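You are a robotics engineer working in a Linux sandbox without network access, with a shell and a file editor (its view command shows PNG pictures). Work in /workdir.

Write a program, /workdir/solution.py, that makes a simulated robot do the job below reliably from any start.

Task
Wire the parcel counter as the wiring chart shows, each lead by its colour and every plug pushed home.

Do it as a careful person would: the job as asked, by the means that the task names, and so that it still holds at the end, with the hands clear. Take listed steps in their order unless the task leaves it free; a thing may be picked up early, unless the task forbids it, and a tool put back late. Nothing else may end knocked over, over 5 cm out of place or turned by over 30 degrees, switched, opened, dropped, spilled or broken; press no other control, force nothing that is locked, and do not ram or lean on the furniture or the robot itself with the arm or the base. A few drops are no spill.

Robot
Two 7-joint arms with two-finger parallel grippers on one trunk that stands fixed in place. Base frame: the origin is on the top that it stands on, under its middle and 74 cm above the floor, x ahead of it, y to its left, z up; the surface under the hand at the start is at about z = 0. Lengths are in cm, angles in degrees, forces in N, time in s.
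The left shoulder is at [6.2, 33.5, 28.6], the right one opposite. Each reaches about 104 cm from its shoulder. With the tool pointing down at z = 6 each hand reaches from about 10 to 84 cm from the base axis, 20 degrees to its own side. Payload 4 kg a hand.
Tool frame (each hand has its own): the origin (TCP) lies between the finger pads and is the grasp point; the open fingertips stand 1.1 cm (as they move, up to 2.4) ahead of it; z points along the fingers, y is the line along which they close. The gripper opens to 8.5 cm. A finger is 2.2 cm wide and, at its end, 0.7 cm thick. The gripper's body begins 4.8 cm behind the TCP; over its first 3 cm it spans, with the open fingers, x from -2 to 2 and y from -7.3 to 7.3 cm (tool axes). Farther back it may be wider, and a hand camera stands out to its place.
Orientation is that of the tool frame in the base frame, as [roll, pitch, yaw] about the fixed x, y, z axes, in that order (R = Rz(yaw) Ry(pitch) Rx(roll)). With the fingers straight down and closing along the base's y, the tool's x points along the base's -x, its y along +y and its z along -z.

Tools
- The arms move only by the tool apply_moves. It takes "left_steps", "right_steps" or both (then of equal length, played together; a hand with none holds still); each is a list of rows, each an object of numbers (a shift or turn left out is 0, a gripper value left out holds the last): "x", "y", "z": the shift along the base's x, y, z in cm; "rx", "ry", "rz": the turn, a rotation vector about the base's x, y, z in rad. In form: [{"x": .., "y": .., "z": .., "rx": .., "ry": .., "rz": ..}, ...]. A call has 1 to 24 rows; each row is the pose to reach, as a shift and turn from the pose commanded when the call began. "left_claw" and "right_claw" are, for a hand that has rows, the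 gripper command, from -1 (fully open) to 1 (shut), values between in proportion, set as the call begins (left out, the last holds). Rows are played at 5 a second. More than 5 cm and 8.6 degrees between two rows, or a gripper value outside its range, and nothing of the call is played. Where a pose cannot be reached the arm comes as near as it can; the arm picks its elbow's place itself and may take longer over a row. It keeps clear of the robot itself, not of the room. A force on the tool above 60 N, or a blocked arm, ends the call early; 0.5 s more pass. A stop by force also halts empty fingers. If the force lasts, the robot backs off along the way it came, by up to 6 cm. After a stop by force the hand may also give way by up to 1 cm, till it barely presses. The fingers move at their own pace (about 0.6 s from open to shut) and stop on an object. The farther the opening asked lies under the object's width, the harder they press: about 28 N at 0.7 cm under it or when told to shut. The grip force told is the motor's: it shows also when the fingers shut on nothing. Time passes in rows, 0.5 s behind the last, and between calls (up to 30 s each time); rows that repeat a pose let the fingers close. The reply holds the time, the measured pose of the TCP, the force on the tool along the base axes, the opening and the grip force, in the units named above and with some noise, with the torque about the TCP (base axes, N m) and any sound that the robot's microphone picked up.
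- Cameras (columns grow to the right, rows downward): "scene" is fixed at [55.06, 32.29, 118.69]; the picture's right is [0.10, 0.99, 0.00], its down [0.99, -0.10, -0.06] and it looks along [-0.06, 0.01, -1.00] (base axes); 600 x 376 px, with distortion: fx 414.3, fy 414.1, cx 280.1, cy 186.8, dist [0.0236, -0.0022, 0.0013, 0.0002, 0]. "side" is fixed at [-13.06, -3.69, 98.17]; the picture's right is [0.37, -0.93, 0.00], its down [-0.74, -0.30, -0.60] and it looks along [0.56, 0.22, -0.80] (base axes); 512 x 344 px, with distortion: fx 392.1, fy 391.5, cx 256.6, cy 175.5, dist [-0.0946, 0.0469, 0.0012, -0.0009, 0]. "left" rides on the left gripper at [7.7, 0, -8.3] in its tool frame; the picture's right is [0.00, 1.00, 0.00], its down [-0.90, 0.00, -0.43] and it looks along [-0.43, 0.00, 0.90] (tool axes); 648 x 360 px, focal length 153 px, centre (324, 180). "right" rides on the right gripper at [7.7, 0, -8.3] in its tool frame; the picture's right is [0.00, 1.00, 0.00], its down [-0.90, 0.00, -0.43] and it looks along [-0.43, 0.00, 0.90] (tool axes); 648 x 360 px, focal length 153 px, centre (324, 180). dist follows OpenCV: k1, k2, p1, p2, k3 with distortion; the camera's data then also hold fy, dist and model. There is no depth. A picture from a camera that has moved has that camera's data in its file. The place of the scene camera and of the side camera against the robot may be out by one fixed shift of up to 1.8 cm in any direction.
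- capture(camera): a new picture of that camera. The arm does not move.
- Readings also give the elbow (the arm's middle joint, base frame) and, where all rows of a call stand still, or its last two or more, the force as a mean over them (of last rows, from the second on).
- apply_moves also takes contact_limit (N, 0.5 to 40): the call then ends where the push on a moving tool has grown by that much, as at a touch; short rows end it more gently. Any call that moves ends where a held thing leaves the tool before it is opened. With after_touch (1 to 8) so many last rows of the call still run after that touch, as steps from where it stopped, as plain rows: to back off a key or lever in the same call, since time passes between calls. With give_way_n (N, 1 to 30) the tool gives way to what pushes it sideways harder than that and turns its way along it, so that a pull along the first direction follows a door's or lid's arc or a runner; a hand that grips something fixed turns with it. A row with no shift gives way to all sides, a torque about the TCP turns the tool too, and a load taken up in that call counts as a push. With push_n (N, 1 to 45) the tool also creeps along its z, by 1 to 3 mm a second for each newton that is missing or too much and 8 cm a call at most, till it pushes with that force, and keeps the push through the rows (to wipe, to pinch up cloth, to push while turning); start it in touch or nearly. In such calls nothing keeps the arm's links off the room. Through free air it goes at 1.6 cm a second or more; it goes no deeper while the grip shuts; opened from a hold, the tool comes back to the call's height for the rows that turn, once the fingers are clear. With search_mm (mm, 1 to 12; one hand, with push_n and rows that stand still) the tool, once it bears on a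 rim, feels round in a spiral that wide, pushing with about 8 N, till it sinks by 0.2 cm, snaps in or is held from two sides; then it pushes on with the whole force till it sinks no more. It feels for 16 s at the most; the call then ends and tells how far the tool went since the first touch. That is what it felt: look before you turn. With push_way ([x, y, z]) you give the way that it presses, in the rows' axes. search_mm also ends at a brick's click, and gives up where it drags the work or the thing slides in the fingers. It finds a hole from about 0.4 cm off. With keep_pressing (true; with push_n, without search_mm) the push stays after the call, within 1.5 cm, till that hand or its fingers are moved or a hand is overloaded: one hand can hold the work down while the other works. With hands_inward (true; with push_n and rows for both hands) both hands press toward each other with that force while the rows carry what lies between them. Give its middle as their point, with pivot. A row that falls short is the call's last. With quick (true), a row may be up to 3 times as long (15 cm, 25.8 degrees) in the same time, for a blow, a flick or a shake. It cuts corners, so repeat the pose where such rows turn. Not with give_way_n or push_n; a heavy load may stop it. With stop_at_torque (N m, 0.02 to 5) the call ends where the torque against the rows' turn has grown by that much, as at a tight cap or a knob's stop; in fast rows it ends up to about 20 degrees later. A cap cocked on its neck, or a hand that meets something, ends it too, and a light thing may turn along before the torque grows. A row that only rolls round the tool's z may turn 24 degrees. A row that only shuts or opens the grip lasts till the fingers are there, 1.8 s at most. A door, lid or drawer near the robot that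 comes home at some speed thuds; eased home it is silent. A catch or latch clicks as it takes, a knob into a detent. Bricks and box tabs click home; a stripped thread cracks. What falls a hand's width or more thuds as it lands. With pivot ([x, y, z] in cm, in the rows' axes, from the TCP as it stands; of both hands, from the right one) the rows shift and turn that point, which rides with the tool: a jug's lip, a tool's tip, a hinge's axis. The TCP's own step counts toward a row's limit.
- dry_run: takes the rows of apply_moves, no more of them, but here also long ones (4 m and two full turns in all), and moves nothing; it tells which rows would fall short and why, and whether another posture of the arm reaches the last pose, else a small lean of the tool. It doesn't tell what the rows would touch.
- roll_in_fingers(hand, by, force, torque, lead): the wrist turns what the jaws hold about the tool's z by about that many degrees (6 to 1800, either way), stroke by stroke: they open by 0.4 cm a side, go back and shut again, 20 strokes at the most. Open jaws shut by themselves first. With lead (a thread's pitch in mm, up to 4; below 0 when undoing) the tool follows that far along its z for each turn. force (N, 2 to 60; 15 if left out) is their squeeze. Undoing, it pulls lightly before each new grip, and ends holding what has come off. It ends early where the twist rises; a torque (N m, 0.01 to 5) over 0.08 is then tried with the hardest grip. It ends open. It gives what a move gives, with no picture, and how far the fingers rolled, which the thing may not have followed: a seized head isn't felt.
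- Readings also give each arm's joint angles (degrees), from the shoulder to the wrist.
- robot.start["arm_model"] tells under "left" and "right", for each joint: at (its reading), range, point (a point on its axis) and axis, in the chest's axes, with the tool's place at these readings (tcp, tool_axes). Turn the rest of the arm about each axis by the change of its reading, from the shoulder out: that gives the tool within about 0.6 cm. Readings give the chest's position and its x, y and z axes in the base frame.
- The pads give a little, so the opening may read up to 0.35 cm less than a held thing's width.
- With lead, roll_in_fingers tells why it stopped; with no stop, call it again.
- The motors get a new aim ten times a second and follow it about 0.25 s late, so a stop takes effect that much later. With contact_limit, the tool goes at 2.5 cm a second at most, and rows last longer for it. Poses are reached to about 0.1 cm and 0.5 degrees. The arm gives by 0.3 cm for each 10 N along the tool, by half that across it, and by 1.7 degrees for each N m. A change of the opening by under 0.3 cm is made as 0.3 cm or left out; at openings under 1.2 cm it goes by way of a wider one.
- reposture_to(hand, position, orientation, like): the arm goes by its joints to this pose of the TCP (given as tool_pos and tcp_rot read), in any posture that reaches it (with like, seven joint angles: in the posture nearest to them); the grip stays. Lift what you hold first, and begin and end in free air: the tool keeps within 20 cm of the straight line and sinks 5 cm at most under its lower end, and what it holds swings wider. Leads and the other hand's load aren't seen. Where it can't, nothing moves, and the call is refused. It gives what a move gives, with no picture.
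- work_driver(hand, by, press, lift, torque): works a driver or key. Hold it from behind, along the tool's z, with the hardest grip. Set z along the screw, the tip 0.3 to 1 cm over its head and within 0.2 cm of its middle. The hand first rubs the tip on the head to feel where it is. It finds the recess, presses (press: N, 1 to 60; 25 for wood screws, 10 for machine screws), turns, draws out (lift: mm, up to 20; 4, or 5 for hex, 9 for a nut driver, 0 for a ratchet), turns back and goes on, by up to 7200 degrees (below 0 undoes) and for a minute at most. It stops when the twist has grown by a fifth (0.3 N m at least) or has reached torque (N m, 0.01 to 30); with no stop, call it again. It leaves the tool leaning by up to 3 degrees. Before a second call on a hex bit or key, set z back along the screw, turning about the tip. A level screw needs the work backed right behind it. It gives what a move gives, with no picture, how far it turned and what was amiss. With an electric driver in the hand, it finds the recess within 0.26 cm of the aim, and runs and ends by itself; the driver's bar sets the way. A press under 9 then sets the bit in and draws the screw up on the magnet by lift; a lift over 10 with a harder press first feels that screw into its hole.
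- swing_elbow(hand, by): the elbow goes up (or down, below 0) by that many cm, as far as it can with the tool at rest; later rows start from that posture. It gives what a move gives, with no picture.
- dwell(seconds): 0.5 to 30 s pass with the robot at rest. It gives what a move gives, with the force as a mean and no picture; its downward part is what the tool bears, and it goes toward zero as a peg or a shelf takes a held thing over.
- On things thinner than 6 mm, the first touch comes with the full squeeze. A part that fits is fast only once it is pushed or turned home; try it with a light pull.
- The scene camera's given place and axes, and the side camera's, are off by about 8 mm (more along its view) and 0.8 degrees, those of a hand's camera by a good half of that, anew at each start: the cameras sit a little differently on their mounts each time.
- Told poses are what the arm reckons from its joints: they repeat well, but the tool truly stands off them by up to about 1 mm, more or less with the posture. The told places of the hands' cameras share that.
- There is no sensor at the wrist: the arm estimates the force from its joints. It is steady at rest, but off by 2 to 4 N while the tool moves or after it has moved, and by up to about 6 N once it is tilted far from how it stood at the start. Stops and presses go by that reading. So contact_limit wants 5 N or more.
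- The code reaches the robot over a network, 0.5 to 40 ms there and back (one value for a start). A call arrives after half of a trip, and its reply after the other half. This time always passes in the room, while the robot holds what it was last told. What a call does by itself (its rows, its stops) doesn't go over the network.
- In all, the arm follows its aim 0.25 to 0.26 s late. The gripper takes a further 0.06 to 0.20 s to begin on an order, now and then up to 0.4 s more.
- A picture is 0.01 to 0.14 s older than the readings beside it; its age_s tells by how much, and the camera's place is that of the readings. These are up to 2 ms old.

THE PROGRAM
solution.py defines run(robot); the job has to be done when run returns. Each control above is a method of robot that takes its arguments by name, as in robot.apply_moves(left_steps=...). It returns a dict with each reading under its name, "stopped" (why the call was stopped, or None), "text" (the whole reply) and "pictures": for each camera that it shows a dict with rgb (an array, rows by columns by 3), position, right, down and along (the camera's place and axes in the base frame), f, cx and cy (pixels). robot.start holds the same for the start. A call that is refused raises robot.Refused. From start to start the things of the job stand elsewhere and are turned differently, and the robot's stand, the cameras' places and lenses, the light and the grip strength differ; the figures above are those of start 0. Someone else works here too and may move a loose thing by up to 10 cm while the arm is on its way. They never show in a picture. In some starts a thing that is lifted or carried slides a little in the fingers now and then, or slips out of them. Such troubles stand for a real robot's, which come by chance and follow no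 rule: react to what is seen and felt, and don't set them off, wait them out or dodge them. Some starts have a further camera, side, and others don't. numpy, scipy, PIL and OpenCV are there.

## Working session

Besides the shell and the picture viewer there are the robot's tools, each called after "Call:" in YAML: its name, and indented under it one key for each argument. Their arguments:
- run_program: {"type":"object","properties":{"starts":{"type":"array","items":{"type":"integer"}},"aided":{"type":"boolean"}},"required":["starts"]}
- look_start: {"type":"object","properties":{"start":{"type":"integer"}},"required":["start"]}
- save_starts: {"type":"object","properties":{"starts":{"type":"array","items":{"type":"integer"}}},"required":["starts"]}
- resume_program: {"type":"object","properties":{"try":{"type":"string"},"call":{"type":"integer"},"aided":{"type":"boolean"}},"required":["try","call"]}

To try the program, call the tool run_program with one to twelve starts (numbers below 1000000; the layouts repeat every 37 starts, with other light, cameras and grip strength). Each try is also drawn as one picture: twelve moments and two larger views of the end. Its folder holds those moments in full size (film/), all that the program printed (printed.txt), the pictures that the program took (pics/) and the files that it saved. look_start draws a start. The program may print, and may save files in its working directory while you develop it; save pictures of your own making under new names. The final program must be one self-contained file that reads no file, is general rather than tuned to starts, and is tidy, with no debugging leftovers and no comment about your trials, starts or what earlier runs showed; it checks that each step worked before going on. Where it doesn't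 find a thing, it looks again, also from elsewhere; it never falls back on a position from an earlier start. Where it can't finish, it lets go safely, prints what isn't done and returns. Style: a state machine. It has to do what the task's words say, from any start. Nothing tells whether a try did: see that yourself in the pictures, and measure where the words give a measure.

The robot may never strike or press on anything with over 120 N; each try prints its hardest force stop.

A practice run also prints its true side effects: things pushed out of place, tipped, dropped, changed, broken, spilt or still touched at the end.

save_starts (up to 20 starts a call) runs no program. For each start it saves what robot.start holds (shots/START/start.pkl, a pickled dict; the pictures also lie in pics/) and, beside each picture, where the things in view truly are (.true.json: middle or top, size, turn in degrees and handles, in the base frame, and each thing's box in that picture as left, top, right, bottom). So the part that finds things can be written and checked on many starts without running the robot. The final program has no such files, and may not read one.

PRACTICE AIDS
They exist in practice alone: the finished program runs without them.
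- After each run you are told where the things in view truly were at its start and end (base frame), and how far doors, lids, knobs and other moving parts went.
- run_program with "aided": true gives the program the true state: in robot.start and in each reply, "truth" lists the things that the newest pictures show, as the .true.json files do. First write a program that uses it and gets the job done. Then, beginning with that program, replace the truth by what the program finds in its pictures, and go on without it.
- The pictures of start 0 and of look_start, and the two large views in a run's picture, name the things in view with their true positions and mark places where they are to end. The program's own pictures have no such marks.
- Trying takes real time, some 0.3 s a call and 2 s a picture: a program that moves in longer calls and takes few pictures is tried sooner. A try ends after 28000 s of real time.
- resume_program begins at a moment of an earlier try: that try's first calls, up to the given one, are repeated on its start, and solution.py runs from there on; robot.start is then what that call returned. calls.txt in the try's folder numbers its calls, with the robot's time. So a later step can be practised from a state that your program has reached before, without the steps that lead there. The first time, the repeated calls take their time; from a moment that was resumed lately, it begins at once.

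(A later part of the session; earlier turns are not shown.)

Call:
run_program:
  starts: [39,40,70,73,56,57,38,44]
  aided: true

```text
start 39: the program ran to its end; ended at 576 s after 417 calls; force stops 0; side effects: none; picture: runs/013_start39/film.png
truly, at the start (base frame, cm): yellow lead middle [51.9, 62.8, 0.3]; yellow plug middle [62.4, 60.0, 0.6], turned -120.0 degrees; yellow plug middle [59.6, 55.1, 0.6], turned -120.0 degrees; red lead middle [59.0, 55.1, 0.3]; red plug middle [69.9, 51.5, 0.7], turned -122.0 degrees; red plug middle [66.9, 46.8, 0.7], turned -122.0 degrees; green lead middle [45.5, 36.9, 0.3]; green plug middle [56.0, 34.3, 0.6], turned -119.0 degrees; green plug middle [53.3, 29.4, 0.6], turned -119.0 degrees; blue lead middle [27.4, 26.9, 0.4]; blue plug middle [38.2, 24.8, 0.7], turned -116.0 degrees; blue plug middle [35.8, 19.8, 0.7], turned -116.0 degrees; orange lead middle [19.1, 26.2, 0.3]; orange plug middle [26.8, 18.4, 0.7], turned -150.0 degrees; orange plug middle [21.9, 15.6, 0.7], turned -150.0 degrees
truly, at the end (base frame, cm): yellow lead middle [63.2, 47.8, 1.5]; yellow plug middle [79.3, 50.8, 3.0], turned -135.0 degrees; yellow plug middle [62.9, 34.4, 3.0], turned -135.0 degrees; red lead middle [60.9, 46.3, 1.5]; red plug middle [73.2, 44.6, 3.0], turned -135.0 degrees; red plug middle [59.2, 30.7, 3.0], turned -135.0 degrees; green lead middle [56.5, 41.4, 1.4]; green plug middle [69.2, 40.7, 3.0], turned -135.0 degrees; green plug middle [55.6, 27.1, 3.0], turned -135.0 degrees; blue lead middle [40.8, 21.8, 1.7]; blue plug middle [45.3, 16.5, 3.0], turned -135.0 degrees; blue plug middle [52.0, 23.2, 3.0], turned -134.0 degrees; orange lead middle [30.0, 16.1, 1.2]; orange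 plug middle [40.8, 12.0, 3.0], turned -135.0 degrees; orange plug middle [33.5, 4.7, 3.0], turned -135.0 degrees
9 notes; [417] Every plug is home. (887 s real)

start 40: the program ran to its end; ended at 508 s after 385 calls; force stops 0; side effects: none; picture: runs/013_start40/film.png
truly, at the start (base frame, cm): yellow lead middle [67.3, 67.7, 0.3]; yellow plug middle [76.3, 61.8, 0.6], turned -138.0 degrees; yellow plug middle [72.2, 58.1, 0.6], turned -138.0 degrees; red lead middle [57.5, 52.0, 0.3]; red plug middle [67.4, 47.7, 0.7], turned -128.0 degrees; red plug middle [63.9, 43.3, 0.7], turned -128.0 degrees; green lead middle [40.0, 36.0, 0.3]; green plug middle [50.6, 34.0, 0.6], turned -116.0 degrees; green plug middle [48.2, 28.9, 0.6], turned -116.0 degrees; blue lead middle [28.7, 22.6, 0.3]; blue plug middle [40.0, 20.1, 0.7], turned -114.0 degrees; blue plug middle [37.7, 15.0, 0.7], turned -114.0 degrees; orange lead middle [20.2, 26.7, 0.3]; orange plug middle [29.5, 20.8, 0.7], turned -137.0 degrees; orange plug middle [25.4, 17.0, 0.7], turned -137.0 degrees
truly, at the end (base frame, cm): yellow lead middle [64.2, 49.2, 1.5]; yellow plug middle [79.2, 50.8, 3.1], turned -132.0 degrees; yellow plug middle [62.9, 34.4, 3.0], turned -135.0 degrees; red lead middle [59.0, 44.4, 1.2]; red plug middle [73.2, 44.6, 3.0], turned -135.0 degrees; red plug middle [59.2, 30.7, 3.0], turned -135.0 degrees; green lead middle [55.7, 39.3, 3.4]; green plug middle [55.6, 27.1, 3.0], turned -135.0 degrees; green plug middle [69.2, 40.7, 2.9], turned -135.0 degrees; blue lead middle [41.4, 26.3, 1.5]; blue plug middle [45.3, 16.5, 3.0], turned -135.0 degrees; blue plug middle [52.0, 23.2, 3.0], turned -135.0 degrees; orange lead middle [29.5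, 15.7, 1.3]; orange plug middle [40.8, 12.0, 3.0], turned -135.0 degrees; orange plug middle [33.5, 4.7, 3.0], turned -135.0 degrees
5 notes; [385] Every plug is home. (721 s real)

start 70: the program ran to its end; ended at 414 s after 418 calls; force stops 0; side effects: none; picture: runs/013_start70/film.png
truly, at the start (base frame, cm): yellow lead middle [66.8, 70.5, 0.3]; yellow plug middle [73.3, 61.8, 0.6], turned -158.0 degrees; yellow plug middle [68.1, 59.8, 0.6], turned -158.0 degrees; red lead middle [50.6, 55.5, 0.3]; red plug middle [58.8, 48.4, 0.7], turned -146.0 degrees; red plug middle [54.2, 45.3, 0.7], turned -146.0 degrees; green lead middle [45.8, 45.1, 0.3]; green plug middle [53.3, 36.6, 0.6], turned -164.0 degrees; green plug middle [47.9, 35.1, 0.6], turned -164.0 degrees; blue lead middle [32.3, 24.9, 0.3]; blue plug middle [40.4, 17.5, 0.7], turned -147.0 degrees; blue plug middle [35.7, 14.5, 0.7], turned -147.0 degrees; orange lead middle [18.7, 18.9, 0.3]; orange plug middle [27.6, 12.5, 0.7], turned -140.0 degrees; orange plug middle [23.3, 8.9, 0.7], turned -140.0 degrees
truly, at the end (base frame, cm): yellow lead middle [64.4, 49.2, 1.6]; yellow plug middle [79.3, 50.8, 3.0], turned -134.0 degrees; yellow plug middle [62.9, 34.4, 3.0], turned -135.0 degrees; red lead middle [59.7, 45.3, 1.2]; red plug middle [73.2, 44.6, 3.0], turned -135.0 degrees; red plug middle [59.2, 30.7, 2.9], turned -135.0 degrees; green lead middle [54.6, 39.9, 1.2]; green plug middle [69.2, 40.7, 3.0], turned -135.0 degrees; green plug middle [55.6, 27.1, 3.0], turned -135.0 degrees; blue lead middle [41.4, 27.5, 1.3]; blue plug middle [52.0, 23.2, 3.0], turned -135.0 degrees; blue plug middle [45.3, 16.5, 3.0], turned -135.0 degrees; orange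 lead middle [29.8, 16.0, 1.3]; orange plug middle [40.8, 12.0, 3.0], turned -135.0 degrees; orange plug middle [33.5, 4.7, 3.0], turned -135.0 degrees
11 notes; [418] Every plug is home. (657 s real)

start 73: the program ran to its end; ended at 308 s after 305 calls; force stops 0; side effects: none; picture: runs/013_start73/film.png
truly, at the start (base frame, cm): yellow lead middle [26.5, 27.0, 0.4]; yellow plug middle [33.2, 35.7, 0.6], turned -53.0 degrees; yellow plug middle [36.5, 31.2, 0.6], turned -56.0 degrees; red lead middle [26.0, 21.5, 0.3]; red plug middle [36.3, 25.3, 0.7], turned -83.0 degrees; red plug middle [36.6, 19.8, 0.7], turned -84.0 degrees; green lead middle [23.3, 4.0, 0.3]; green plug middle [33.7, 7.1, 0.6], turned -88.0 degrees; green plug middle [33.8, 1.5, 0.6], turned -88.0 degrees; blue lead middle [24.8, -22.1, 0.3]; blue plug middle [33.7, -15.6, 0.7], turned -69.0 degrees; blue plug middle [35.7, -20.9, 0.7], turned -69.0 degrees; orange lead middle [22.1, -35.2, 0.3]; orange plug middle [30.7, -28.3, 0.7], turned -66.0 degrees; orange plug middle [33.0, -33.4, 0.7], turned -66.0 degrees
truly, at the end (base frame, cm): yellow lead middle [31.8, 21.9, 2.1]; yellow plug middle [40.1, 32.0, 3.0], turned -90.0 degrees; yellow plug middle [40.1, 8.8, 3.0], turned -91.0 degrees; red lead middle [30.5, 12.3, 1.4]; red plug middle [40.1, 23.3, 3.0], turned -89.0 degrees; red plug middle [40.2, 3.6, 3.0], turned -90.0 degrees; green lead middle [32.5, 9.2, 1.8]; green plug middle [40.1, 17.7, 3.0], turned -90.0 degrees; green plug middle [40.2, -1.6, 3.0], turned -90.0 degrees; blue lead middle [29.8, -11.3, 1.3]; blue plug middle [40.4, -6.8, 3.0], turned -90.0 degrees; blue plug middle [40.4, -16.3, 3.0], turned -90.0 degrees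; orange lead middle [29.8, -28.1, 1.3]; orange plug middle [40.4, -22.7, 3.0], turned -90.0 degrees; orange plug middle [40.4, -33.0, 3.0], turned -90.0 degrees
1 notes; [305] Every plug is home. (517 s real)

start 56: the program ran to its end; ended at 350 s after 337 calls; force stops 0; side effects: none; picture: runs/013_start56/film.png
truly, at the start (base frame, cm): yellow lead middle [71.5, 65.1, 0.3]; yellow plug middle [78.8, 57.2, 0.6], turned -153.0 degrees; yellow plug middle [73.9, 54.6, 0.6], turned -153.0 degrees; red lead middle [59.7, 49.6, 0.3]; red plug middle [64.8, 40.1, 0.7], turned -167.0 degrees; red plug middle [59.3, 38.8, 0.7], turned -167.0 degrees; green lead middle [43.8, 39.4, 0.3]; green plug middle [51.9, 32.2, 0.6], turned -146.0 degrees; green plug middle [47.3, 29.1, 0.6], turned -146.0 degrees; blue lead middle [30.7, 23.0, 0.3]; blue plug middle [40.4, 17.9, 0.7], turned -132.0 degrees; blue plug middle [36.7, 13.7, 0.7], turned -132.0 degrees; orange lead middle [15.7, 19.8, 0.3]; orange plug middle [25.6, 15.1, 0.7], turned -130.0 degrees; orange plug middle [22.0, 10.8, 0.7], turned -130.0 degrees
truly, at the end (base frame, cm): yellow lead middle [63.5, 48.4, 1.4]; yellow plug middle [79.3, 50.8, 3.1], turned -135.0 degrees; yellow plug middle [62.9, 34.4, 3.0], turned -135.0 degrees; red lead middle [58.4, 43.7, 1.3]; red plug middle [73.2, 44.6, 3.0], turned -135.0 degrees; red plug middle [59.2, 30.7, 3.0], turned -135.0 degrees; green lead middle [56.7, 41.9, 1.6]; green plug middle [69.2, 40.7, 3.0], turned -135.0 degrees; green plug middle [55.6, 27.1, 3.0], turned -136.0 degrees; blue lead middle [41.0, 27.1, 1.3]; blue plug middle [52.0, 23.2, 3.0], turned -135.0 degrees; blue plug middle [45.3, 16.5, 3.0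], turned -135.0 degrees; orange lead middle [29.8, 16.0, 1.3]; orange plug middle [40.8, 12.0, 3.0], turned -135.0 degrees; orange plug middle [33.5, 4.7, 3.0], turned -135.0 degrees
6 notes; [337] Every plug is home. (565 s real)

start 57: the program ran to its end; ended at 478 s after 407 calls; force stops 0; side effects: none; picture: runs/013_start57/film.png
truly, at the start (base frame, cm): yellow lead middle [65.7, 70.3, 0.3]; yellow plug middle [74.1, 63.4, 0.6], turned -144.0 degrees; yellow plug middle [69.5, 60.1, 0.6], turned -144.0 degrees; red lead middle [61.1, 59.1, 0.3]; red plug middle [68.7, 50.9, 0.7], turned -159.0 degrees; red plug middle [63.5, 48.9, 0.7], turned -159.0 degrees; green lead middle [49.1, 43.0, 0.3]; green plug middle [55.6, 34.4, 0.6], turned -158.0 degrees; green plug middle [50.4, 32.3, 0.6], turned -158.0 degrees; blue lead middle [38.6, 30.9, 0.3]; blue plug middle [44.0, 21.4, 0.7], turned -165.0 degrees; blue plug middle [38.6, 19.9, 0.7], turned -165.0 degrees; orange lead middle [24.5, 19.9, 0.3]; orange plug middle [33.5, 13.5, 0.7], turned -140.0 degrees; orange plug middle [29.1, 10.0, 0.7], turned -140.0 degrees
truly, at the end (base frame, cm): yellow lead middle [68.0, 52.8, 1.6]; yellow plug middle [82.8, 54.4, 3.0], turned -135.0 degrees; yellow plug middle [66.4, 37.9, 3.0], turned -135.0 degrees; red lead middle [63.7, 48.6, 3.0]; red plug middle [76.7, 48.2, 3.0], turned 45.0 degrees; red plug middle [62.8, 34.3, 3.0], turned -135.0 degrees; green lead middle [58.8, 44.5, 3.4]; green plug middle [72.7, 44.2, 3.0], turned -135.0 degrees; green plug middle [59.1, 30.6, 3.0], turned -135.0 degrees; blue lead middle [44.5, 30.7, 1.3]; blue plug middle [55.6, 26.8, 3.0], turned -135.0 degrees; blue plug middle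 [48.8, 20.1, 3.0], turned -135.0 degrees; orange lead middle [33.3, 19.5, 1.3]; orange plug middle [44.3, 15.5, 3.0], turned -135.0 degrees; orange plug middle [37.0, 8.2, 3.0], turned -135.0 degrees
15 notes; [407] Every plug is home. (852 s real)

start 38: the program ran to its end; ended at 306 s after 305 calls; force stops 0; side effects: none; picture: runs/013_start38/film.png
truly, at the start (base frame, cm): yellow lead middle [67.8, 63.7, 0.3]; yellow plug middle [78.6, 63.1, 0.6], turned -108.0 degrees; yellow plug middle [76.9, 57.8, 0.6], turned -108.0 degrees; red lead middle [53.4, 52.7, 0.3]; red plug middle [63.9, 51.3, 0.7], turned -109.0 degrees; red plug middle [62.2, 46.1, 0.7], turned -115.0 degrees; green lead middle [45.1, 40.5, 0.3]; green plug middle [55.4, 41.6, 0.6], turned -98.0 degrees; green plug middle [55.4, 36.8, 0.6], turned -103.0 degrees; blue lead middle [31.8, 31.3, 0.3]; blue plug middle [42.6, 29.0, 0.7], turned -116.0 degrees; blue plug middle [40.1, 24.0, 0.7], turned -116.0 degrees; orange lead middle [18.9, 20.8, 0.3]; orange plug middle [26.5, 12.9, 0.7], turned -151.0 degrees; orange plug middle [21.6, 10.2, 0.7], turned -151.0 degrees
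truly, at the end (base frame, cm): yellow lead middle [64.3, 49.2, 1.4]; yellow plug middle [79.3, 50.8, 3.0], turned -135.0 degrees; yellow plug middle [62.9, 34.4, 3.0], turned -135.0 degrees; red lead middle [59.0, 44.5, 1.3]; red plug middle [73.2, 44.6, 3.0], turned -135.0 degrees; red plug middle [59.2, 30.7, 3.0], turned -135.0 degrees; green lead middle [55.4, 40.8, 1.3]; green plug middle [69.2, 40.7, 3.0], turned -135.0 degrees; green plug middle [55.6, 27.1, 3.0], turned -136.0 degrees; blue lead middle [41.0, 27.2, 1.3]; blue plug middle [52.0, 23.2, 3.0], turned -135.0 degrees; blue plug middle [45.3, 16.5, 3.0], turned -135.0 degrees; orange lead middle [29.8, 16.0, 1.3]; orange plug middle [40.8, 12.0, 3.0], turned -135.0 degrees; orange plug middle [33.5, 4.7, 3.0], turned -135.0 degrees
1 notes; [305] Every plug is home. (512 s real)

start 44: the program ran to its end; ended at 467 s after 374 calls; force stops 0; side effects: none; picture: runs/013_start44/film.png
truly, at the start (base frame, cm): yellow lead middle [71.3, 62.1, 0.3]; yellow plug middle [81.6, 58.6, 0.6], turned -124.0 degrees; yellow plug middle [78.4, 53.9, 0.6], turned -124.0 degrees; red lead middle [59.5, 54.9, 0.3]; red plug middle [69.2, 50.1, 0.7], turned -131.0 degrees; red plug middle [65.5, 45.9, 0.7], turned -131.0 degrees; green lead middle [44.4, 38.8, 0.4]; green plug middle [53.3, 32.6, 0.6], turned -142.0 degrees; green plug middle [48.9, 29.1, 0.6], turned -140.0 degrees; blue lead middle [39.2, 31.5, 0.3]; blue plug middle [47.1, 23.8, 0.7], turned -149.0 degrees; blue plug middle [42.3, 20.9, 0.7], turned -149.0 degrees; orange lead middle [20.0, 17.4, 0.3]; orange plug middle [27.3, 9.3, 0.7], turned -153.0 degrees; orange plug middle [22.3, 6.7, 0.7], turned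 -153.0 degrees
truly, at the end (base frame, cm): yellow lead middle [64.3, 49.2, 1.6]; yellow plug middle [79.3, 50.8, 3.1], turned -135.0 degrees; yellow plug middle [62.9, 34.4, 3.0], turned -135.0 degrees; red lead middle [59.4, 44.9, 1.2]; red plug middle [73.2, 44.6, 3.0], turned -135.0 degrees; red plug middle [59.2, 30.7, 3.0], turned -135.0 degrees; green lead middle [55.3, 40.8, 1.5]; green plug middle [69.2, 40.7, 3.0], turned -135.0 degrees; green plug middle [55.5, 27.1, 3.1], turned -135.0 degrees; blue lead middle [41.2, 27.3, 1.3]; blue plug middle [52.0, 23.2, 3.0], turned -135.0 degrees; blue plug middle [45.3, 16.5, 3.0], turned -135.0 degrees; orange lead middle [29.8, 16.0, 1.3]; orange plug middle [40.8, 12.0, 3.0], turned -135.0 degrees; orange plug middle [33.5, 4.7, 3.0], turned -135.0 degrees
7 notes; [374] Every plug is home. (682 s real)
```

```bash
cd /workdir && ls && wc -l src/*.py && cat mk.sh && cat src/1_base.py
```

```text
base_dev.py
cal2.py
cal6.pkl
core.py
ed.py
exp1.py
geo.py
head_dev.py
lg.py
m1.txt
m2.txt
mall.sh
mf.py
mk.sh
mock.py
mounts.pkl
mounts2.pkl
pfit.py
pics
plotlay.py
rowfind.py
rs.py
runs
seq.py
sh.py
shots
sock.py
solution.py
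src
start0
t1.py
t10.py
t11.py
t12.py
t13.py
t14.py
t15.py
t16.py
t17.py
t18.py
t19.py
t2.py
t20.py
t3.py
t4.py
t5.py
t6.py
t7.py
t8.py
t9.py
tr.py
v
vw.py
  155 src/1_base.py
  460 src/2_vision.py
  321 src/3_arm.py
  555 src/4_job.py
   44 src/9_dev.py
 1535 total
#!/bin/sh
# usage: mk.sh [final]
cd /workdir; cat src/1_base.py src/2_vision.py src/3_arm.py src/4_job.py > core.py
if [ "$1" = final ]; then cp core.py solution.py; else cat core.py src/9_dev.py > solution.py; fi
python3 -c "import ast;ast.parse(open('/workdir/solution.py').read())"
"""Wire the parcel counter as its chart shows.

Lengths are in cm and angles in degrees. Unless said otherwise, poses are in the counter's frame:
its origin is on the desk under the middle of the terminal's front, x points into the devices,
y runs along the row toward the scale and z is up. A plug's frame has its origin in the middle of
the body's front face, with x along the nose.
"""
from collections import Counter, namedtuple
from itertools import product

import cv2
import numpy as np
from scipy.ndimage import map_coordinates
from scipy.optimize import least_squares
from scipy.spatial import ConvexHull
from scipy.spatial.transform import Rotation

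# ---------------------------------------------------------------- the shapes of the things

Kind = namedtuple("Kind", "width height nose hole round")
DATA = Kind(1.8, 1.2, 0.9, (1.25, 0.5), False)
POWER = Kind(1.3, 1.3, 1.0, (0.58, 0.58), True)
LAN = Kind(1.6, 1.4, 1.3, (1.22, 0.85), False)
BODY_LENGTH = 2.8
BOOT_LENGTH = 0.8
CABLE_LENGTH = 35.0

# The sockets in the order in which the chart draws them; the terminal's have a light rim.
Socket = namedtuple("Socket", "name y kind rimmed")
SOCKETS = (
    Socket("scale DATA", 31.0, DATA, False),
    Socket("printer POWER", 22.3, POWER, False),
    Socket("printer DATA", 16.7, DATA, False),
    Socket("terminal SCALE", 7.8, DATA, True),
    Socket("terminal POWER", 2.6, POWER, True),
    Socket("terminal PRINTER", -2.6, DATA, True),
    Socket("terminal LAN", -7.8, LAN, True),
    Socket("router LAN", -17.3, LAN, False),
    Socket("router WAN", -23.7, LAN, False),
    Socket("modem LAN", -34.0, LAN, False),
)
SOCKET_HEIGHT = 3.0

# Level patches (shade, height, x from, x to, y from, y to): the devices' tops, then bare desk.
DEVICES = (("white", 6, 0, 5, 29, 42), ("grey", 10, 0, 5, 14, 25), ("black", 6, 1, 13, -10, 10),
           ("white", 6, 1, 10, -27, -14), ("grey", 6, 1, 9, -39, -31))
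BARE_DESK = (("wood", 0, -16, -2, 0, 42), ("wood", 0, -16, -2, -42, 0), ("wood", 0, 0, 12, -52, -44),
             ("wood", 0, 0, 12, 48, 56), ("wood", 0, 17, 23, -40, -14))

# Chromaticities (see chroma) in a picture that is balanced so that the desk has the colour WOOD.
WOOD = np.array([130.0, 96.0, 52.0])
LEAD_TINTS = {"yellow": (0.113, 0.367), "red": (0.42, 0.26), "green": (-0.31, 0.09),
              "blue": (-0.136, -0.286), "orange": (0.31, 0.375)}
TINTS = {**LEAD_TINTS, "wood": (0.117, 0.21), "plain": (0.04, 0.04)}
CABLE_SHARES = {"yellow": 0.45, "red": 0.4, "green": 0.22, "blue": 0.2, "orange": 0.5}    # a thin cable has so much

FULL_GAP = 8.5
FINGERTIP = 2.41      # how far the tips of the nearly shut fingers stand ahead of the TCP
PAD_HALF = 1.1        # half a finger's width
JAW_PLAY = 0.9        # how much wider than a plug the fingers open around it
PUSH_FORCE = 30.0
ARM_STIFFNESS = 18.0  # N for each cm that the tool lags behind its aim in a level push
HOME_WITHIN = 0.4     # how far out of its socket a plug that has just been pushed home may seem to be
STAYS_WITHIN = 0.15   # and how much farther out it may seem later on
CARRY_HEIGHT = 5.5    # of a plug's axis: clear of the plugs that are already in

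# Ways to hold a plug for pushing it in, the best first: where along it the pads' middle is, and their tilt.
GRIPS = ((-1.6, 8), (-1.6, 16), (-1.9, 4), (-1.7, 0), (-2.3, 0), (-1.5, 24), (-2.1, -4), (-1.4, 30), (-1.3, 36))


class Trouble(Exception):
    """A step did not go as it should."""


# ---------------------------------------------------------------- geometry

class Pose:
    """A place p with axes R."""

    def __init__(self, p=(0, 0, 0), R=np.eye(3)):
        self.p, self.R = np.array(p, float), np.array(R, float)

    def __mul__(self, other):
        return Pose(self.apply(other.p), self.R @ other.R)

    def apply(self, points):
        return np.asarray(points, float) @ self.R.T + self.p

    def inverse(self):
        return Pose(-self.R.T @ self.p, self.R.T)

    def moved(self, x=0.0, y=0.0, z=0.0):
        return Pose(self.p + (x, y, z), self.R)

    def raised_to(self, z):
        return self.moved(z=max(z - self.p[2], 0.0))

    def way_to(self, other):
        """The shift and the rotation vector (rad) that lead to the other pose."""
        return other.p - self.p, Rotation.from_matrix(other.R @ self.R.T).as_rotvec()

    @property
    def heading(self):
        """Where a plug's nose points, or a tool's camera looks, seen from above."""
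        return np.degrees(np.arctan2(-self.R[0, 1], self.R[1, 1]))


def turned(axes, angles):
    return Rotation.from_euler(axes, angles, degrees=True).as_matrix()


def level(x, y, z, heading=0.0):
    return Pose((x, y, z), turned("z", heading))


def tool_at(x, y, z, heading=0.0, tilt=0.0, roll=0.0):
    """The tool pointing down, its fingers tilted toward the heading and rolled about it."""
    return Pose((x, y, z), turned("ZXY", (heading, roll, 180 - tilt)))


def small_pose(numbers):
    """The pose of a shift and a rotation vector."""
    return Pose(numbers[:3], Rotation.from_rotvec(numbers[3:6]).as_matrix())


def steps_along(poses, stride=4.0, turn=7.0):
    """Evenly spaced poses from the first pose (left out) through all the others."""
    steps = []
    for a, b in zip(poses, poses[1:]):
        shift, rotation = a.way_to(b)
        count = int(max(np.linalg.norm(shift) / stride, np.degrees(np.linalg.norm(rotation)) / turn)) + 1
        steps += [Pose(a.p + shift * part, Rotation.from_rotvec(rotation * part).as_matrix() @ a.R)
                  for part in np.arange(1, count + 1) / count]
    return steps


def lattice(xs, ys, zs):
    """The points of a grid; an axis given as a single number is dropped."""
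    axes = [np.asarray(values, float) for values in (xs, ys, zs)]
    points = np.stack(np.meshgrid(*axes, indexing="ij"), -1)
    return points.reshape([len(axis) for axis in axes if axis.ndim] + [3])


def ramp(value, zero, one):
    return np.clip((value - zero) / (one - zero), 0, 1)


def seat_of(socket):
    """The pose of a plug that is home in this socket."""
    return level(0, socket.y, SOCKET_HEIGHT)


CAMERA_MOUNT = Pose((7.7, 0, -8.3), turned("zy", (90, -25.48)))
```

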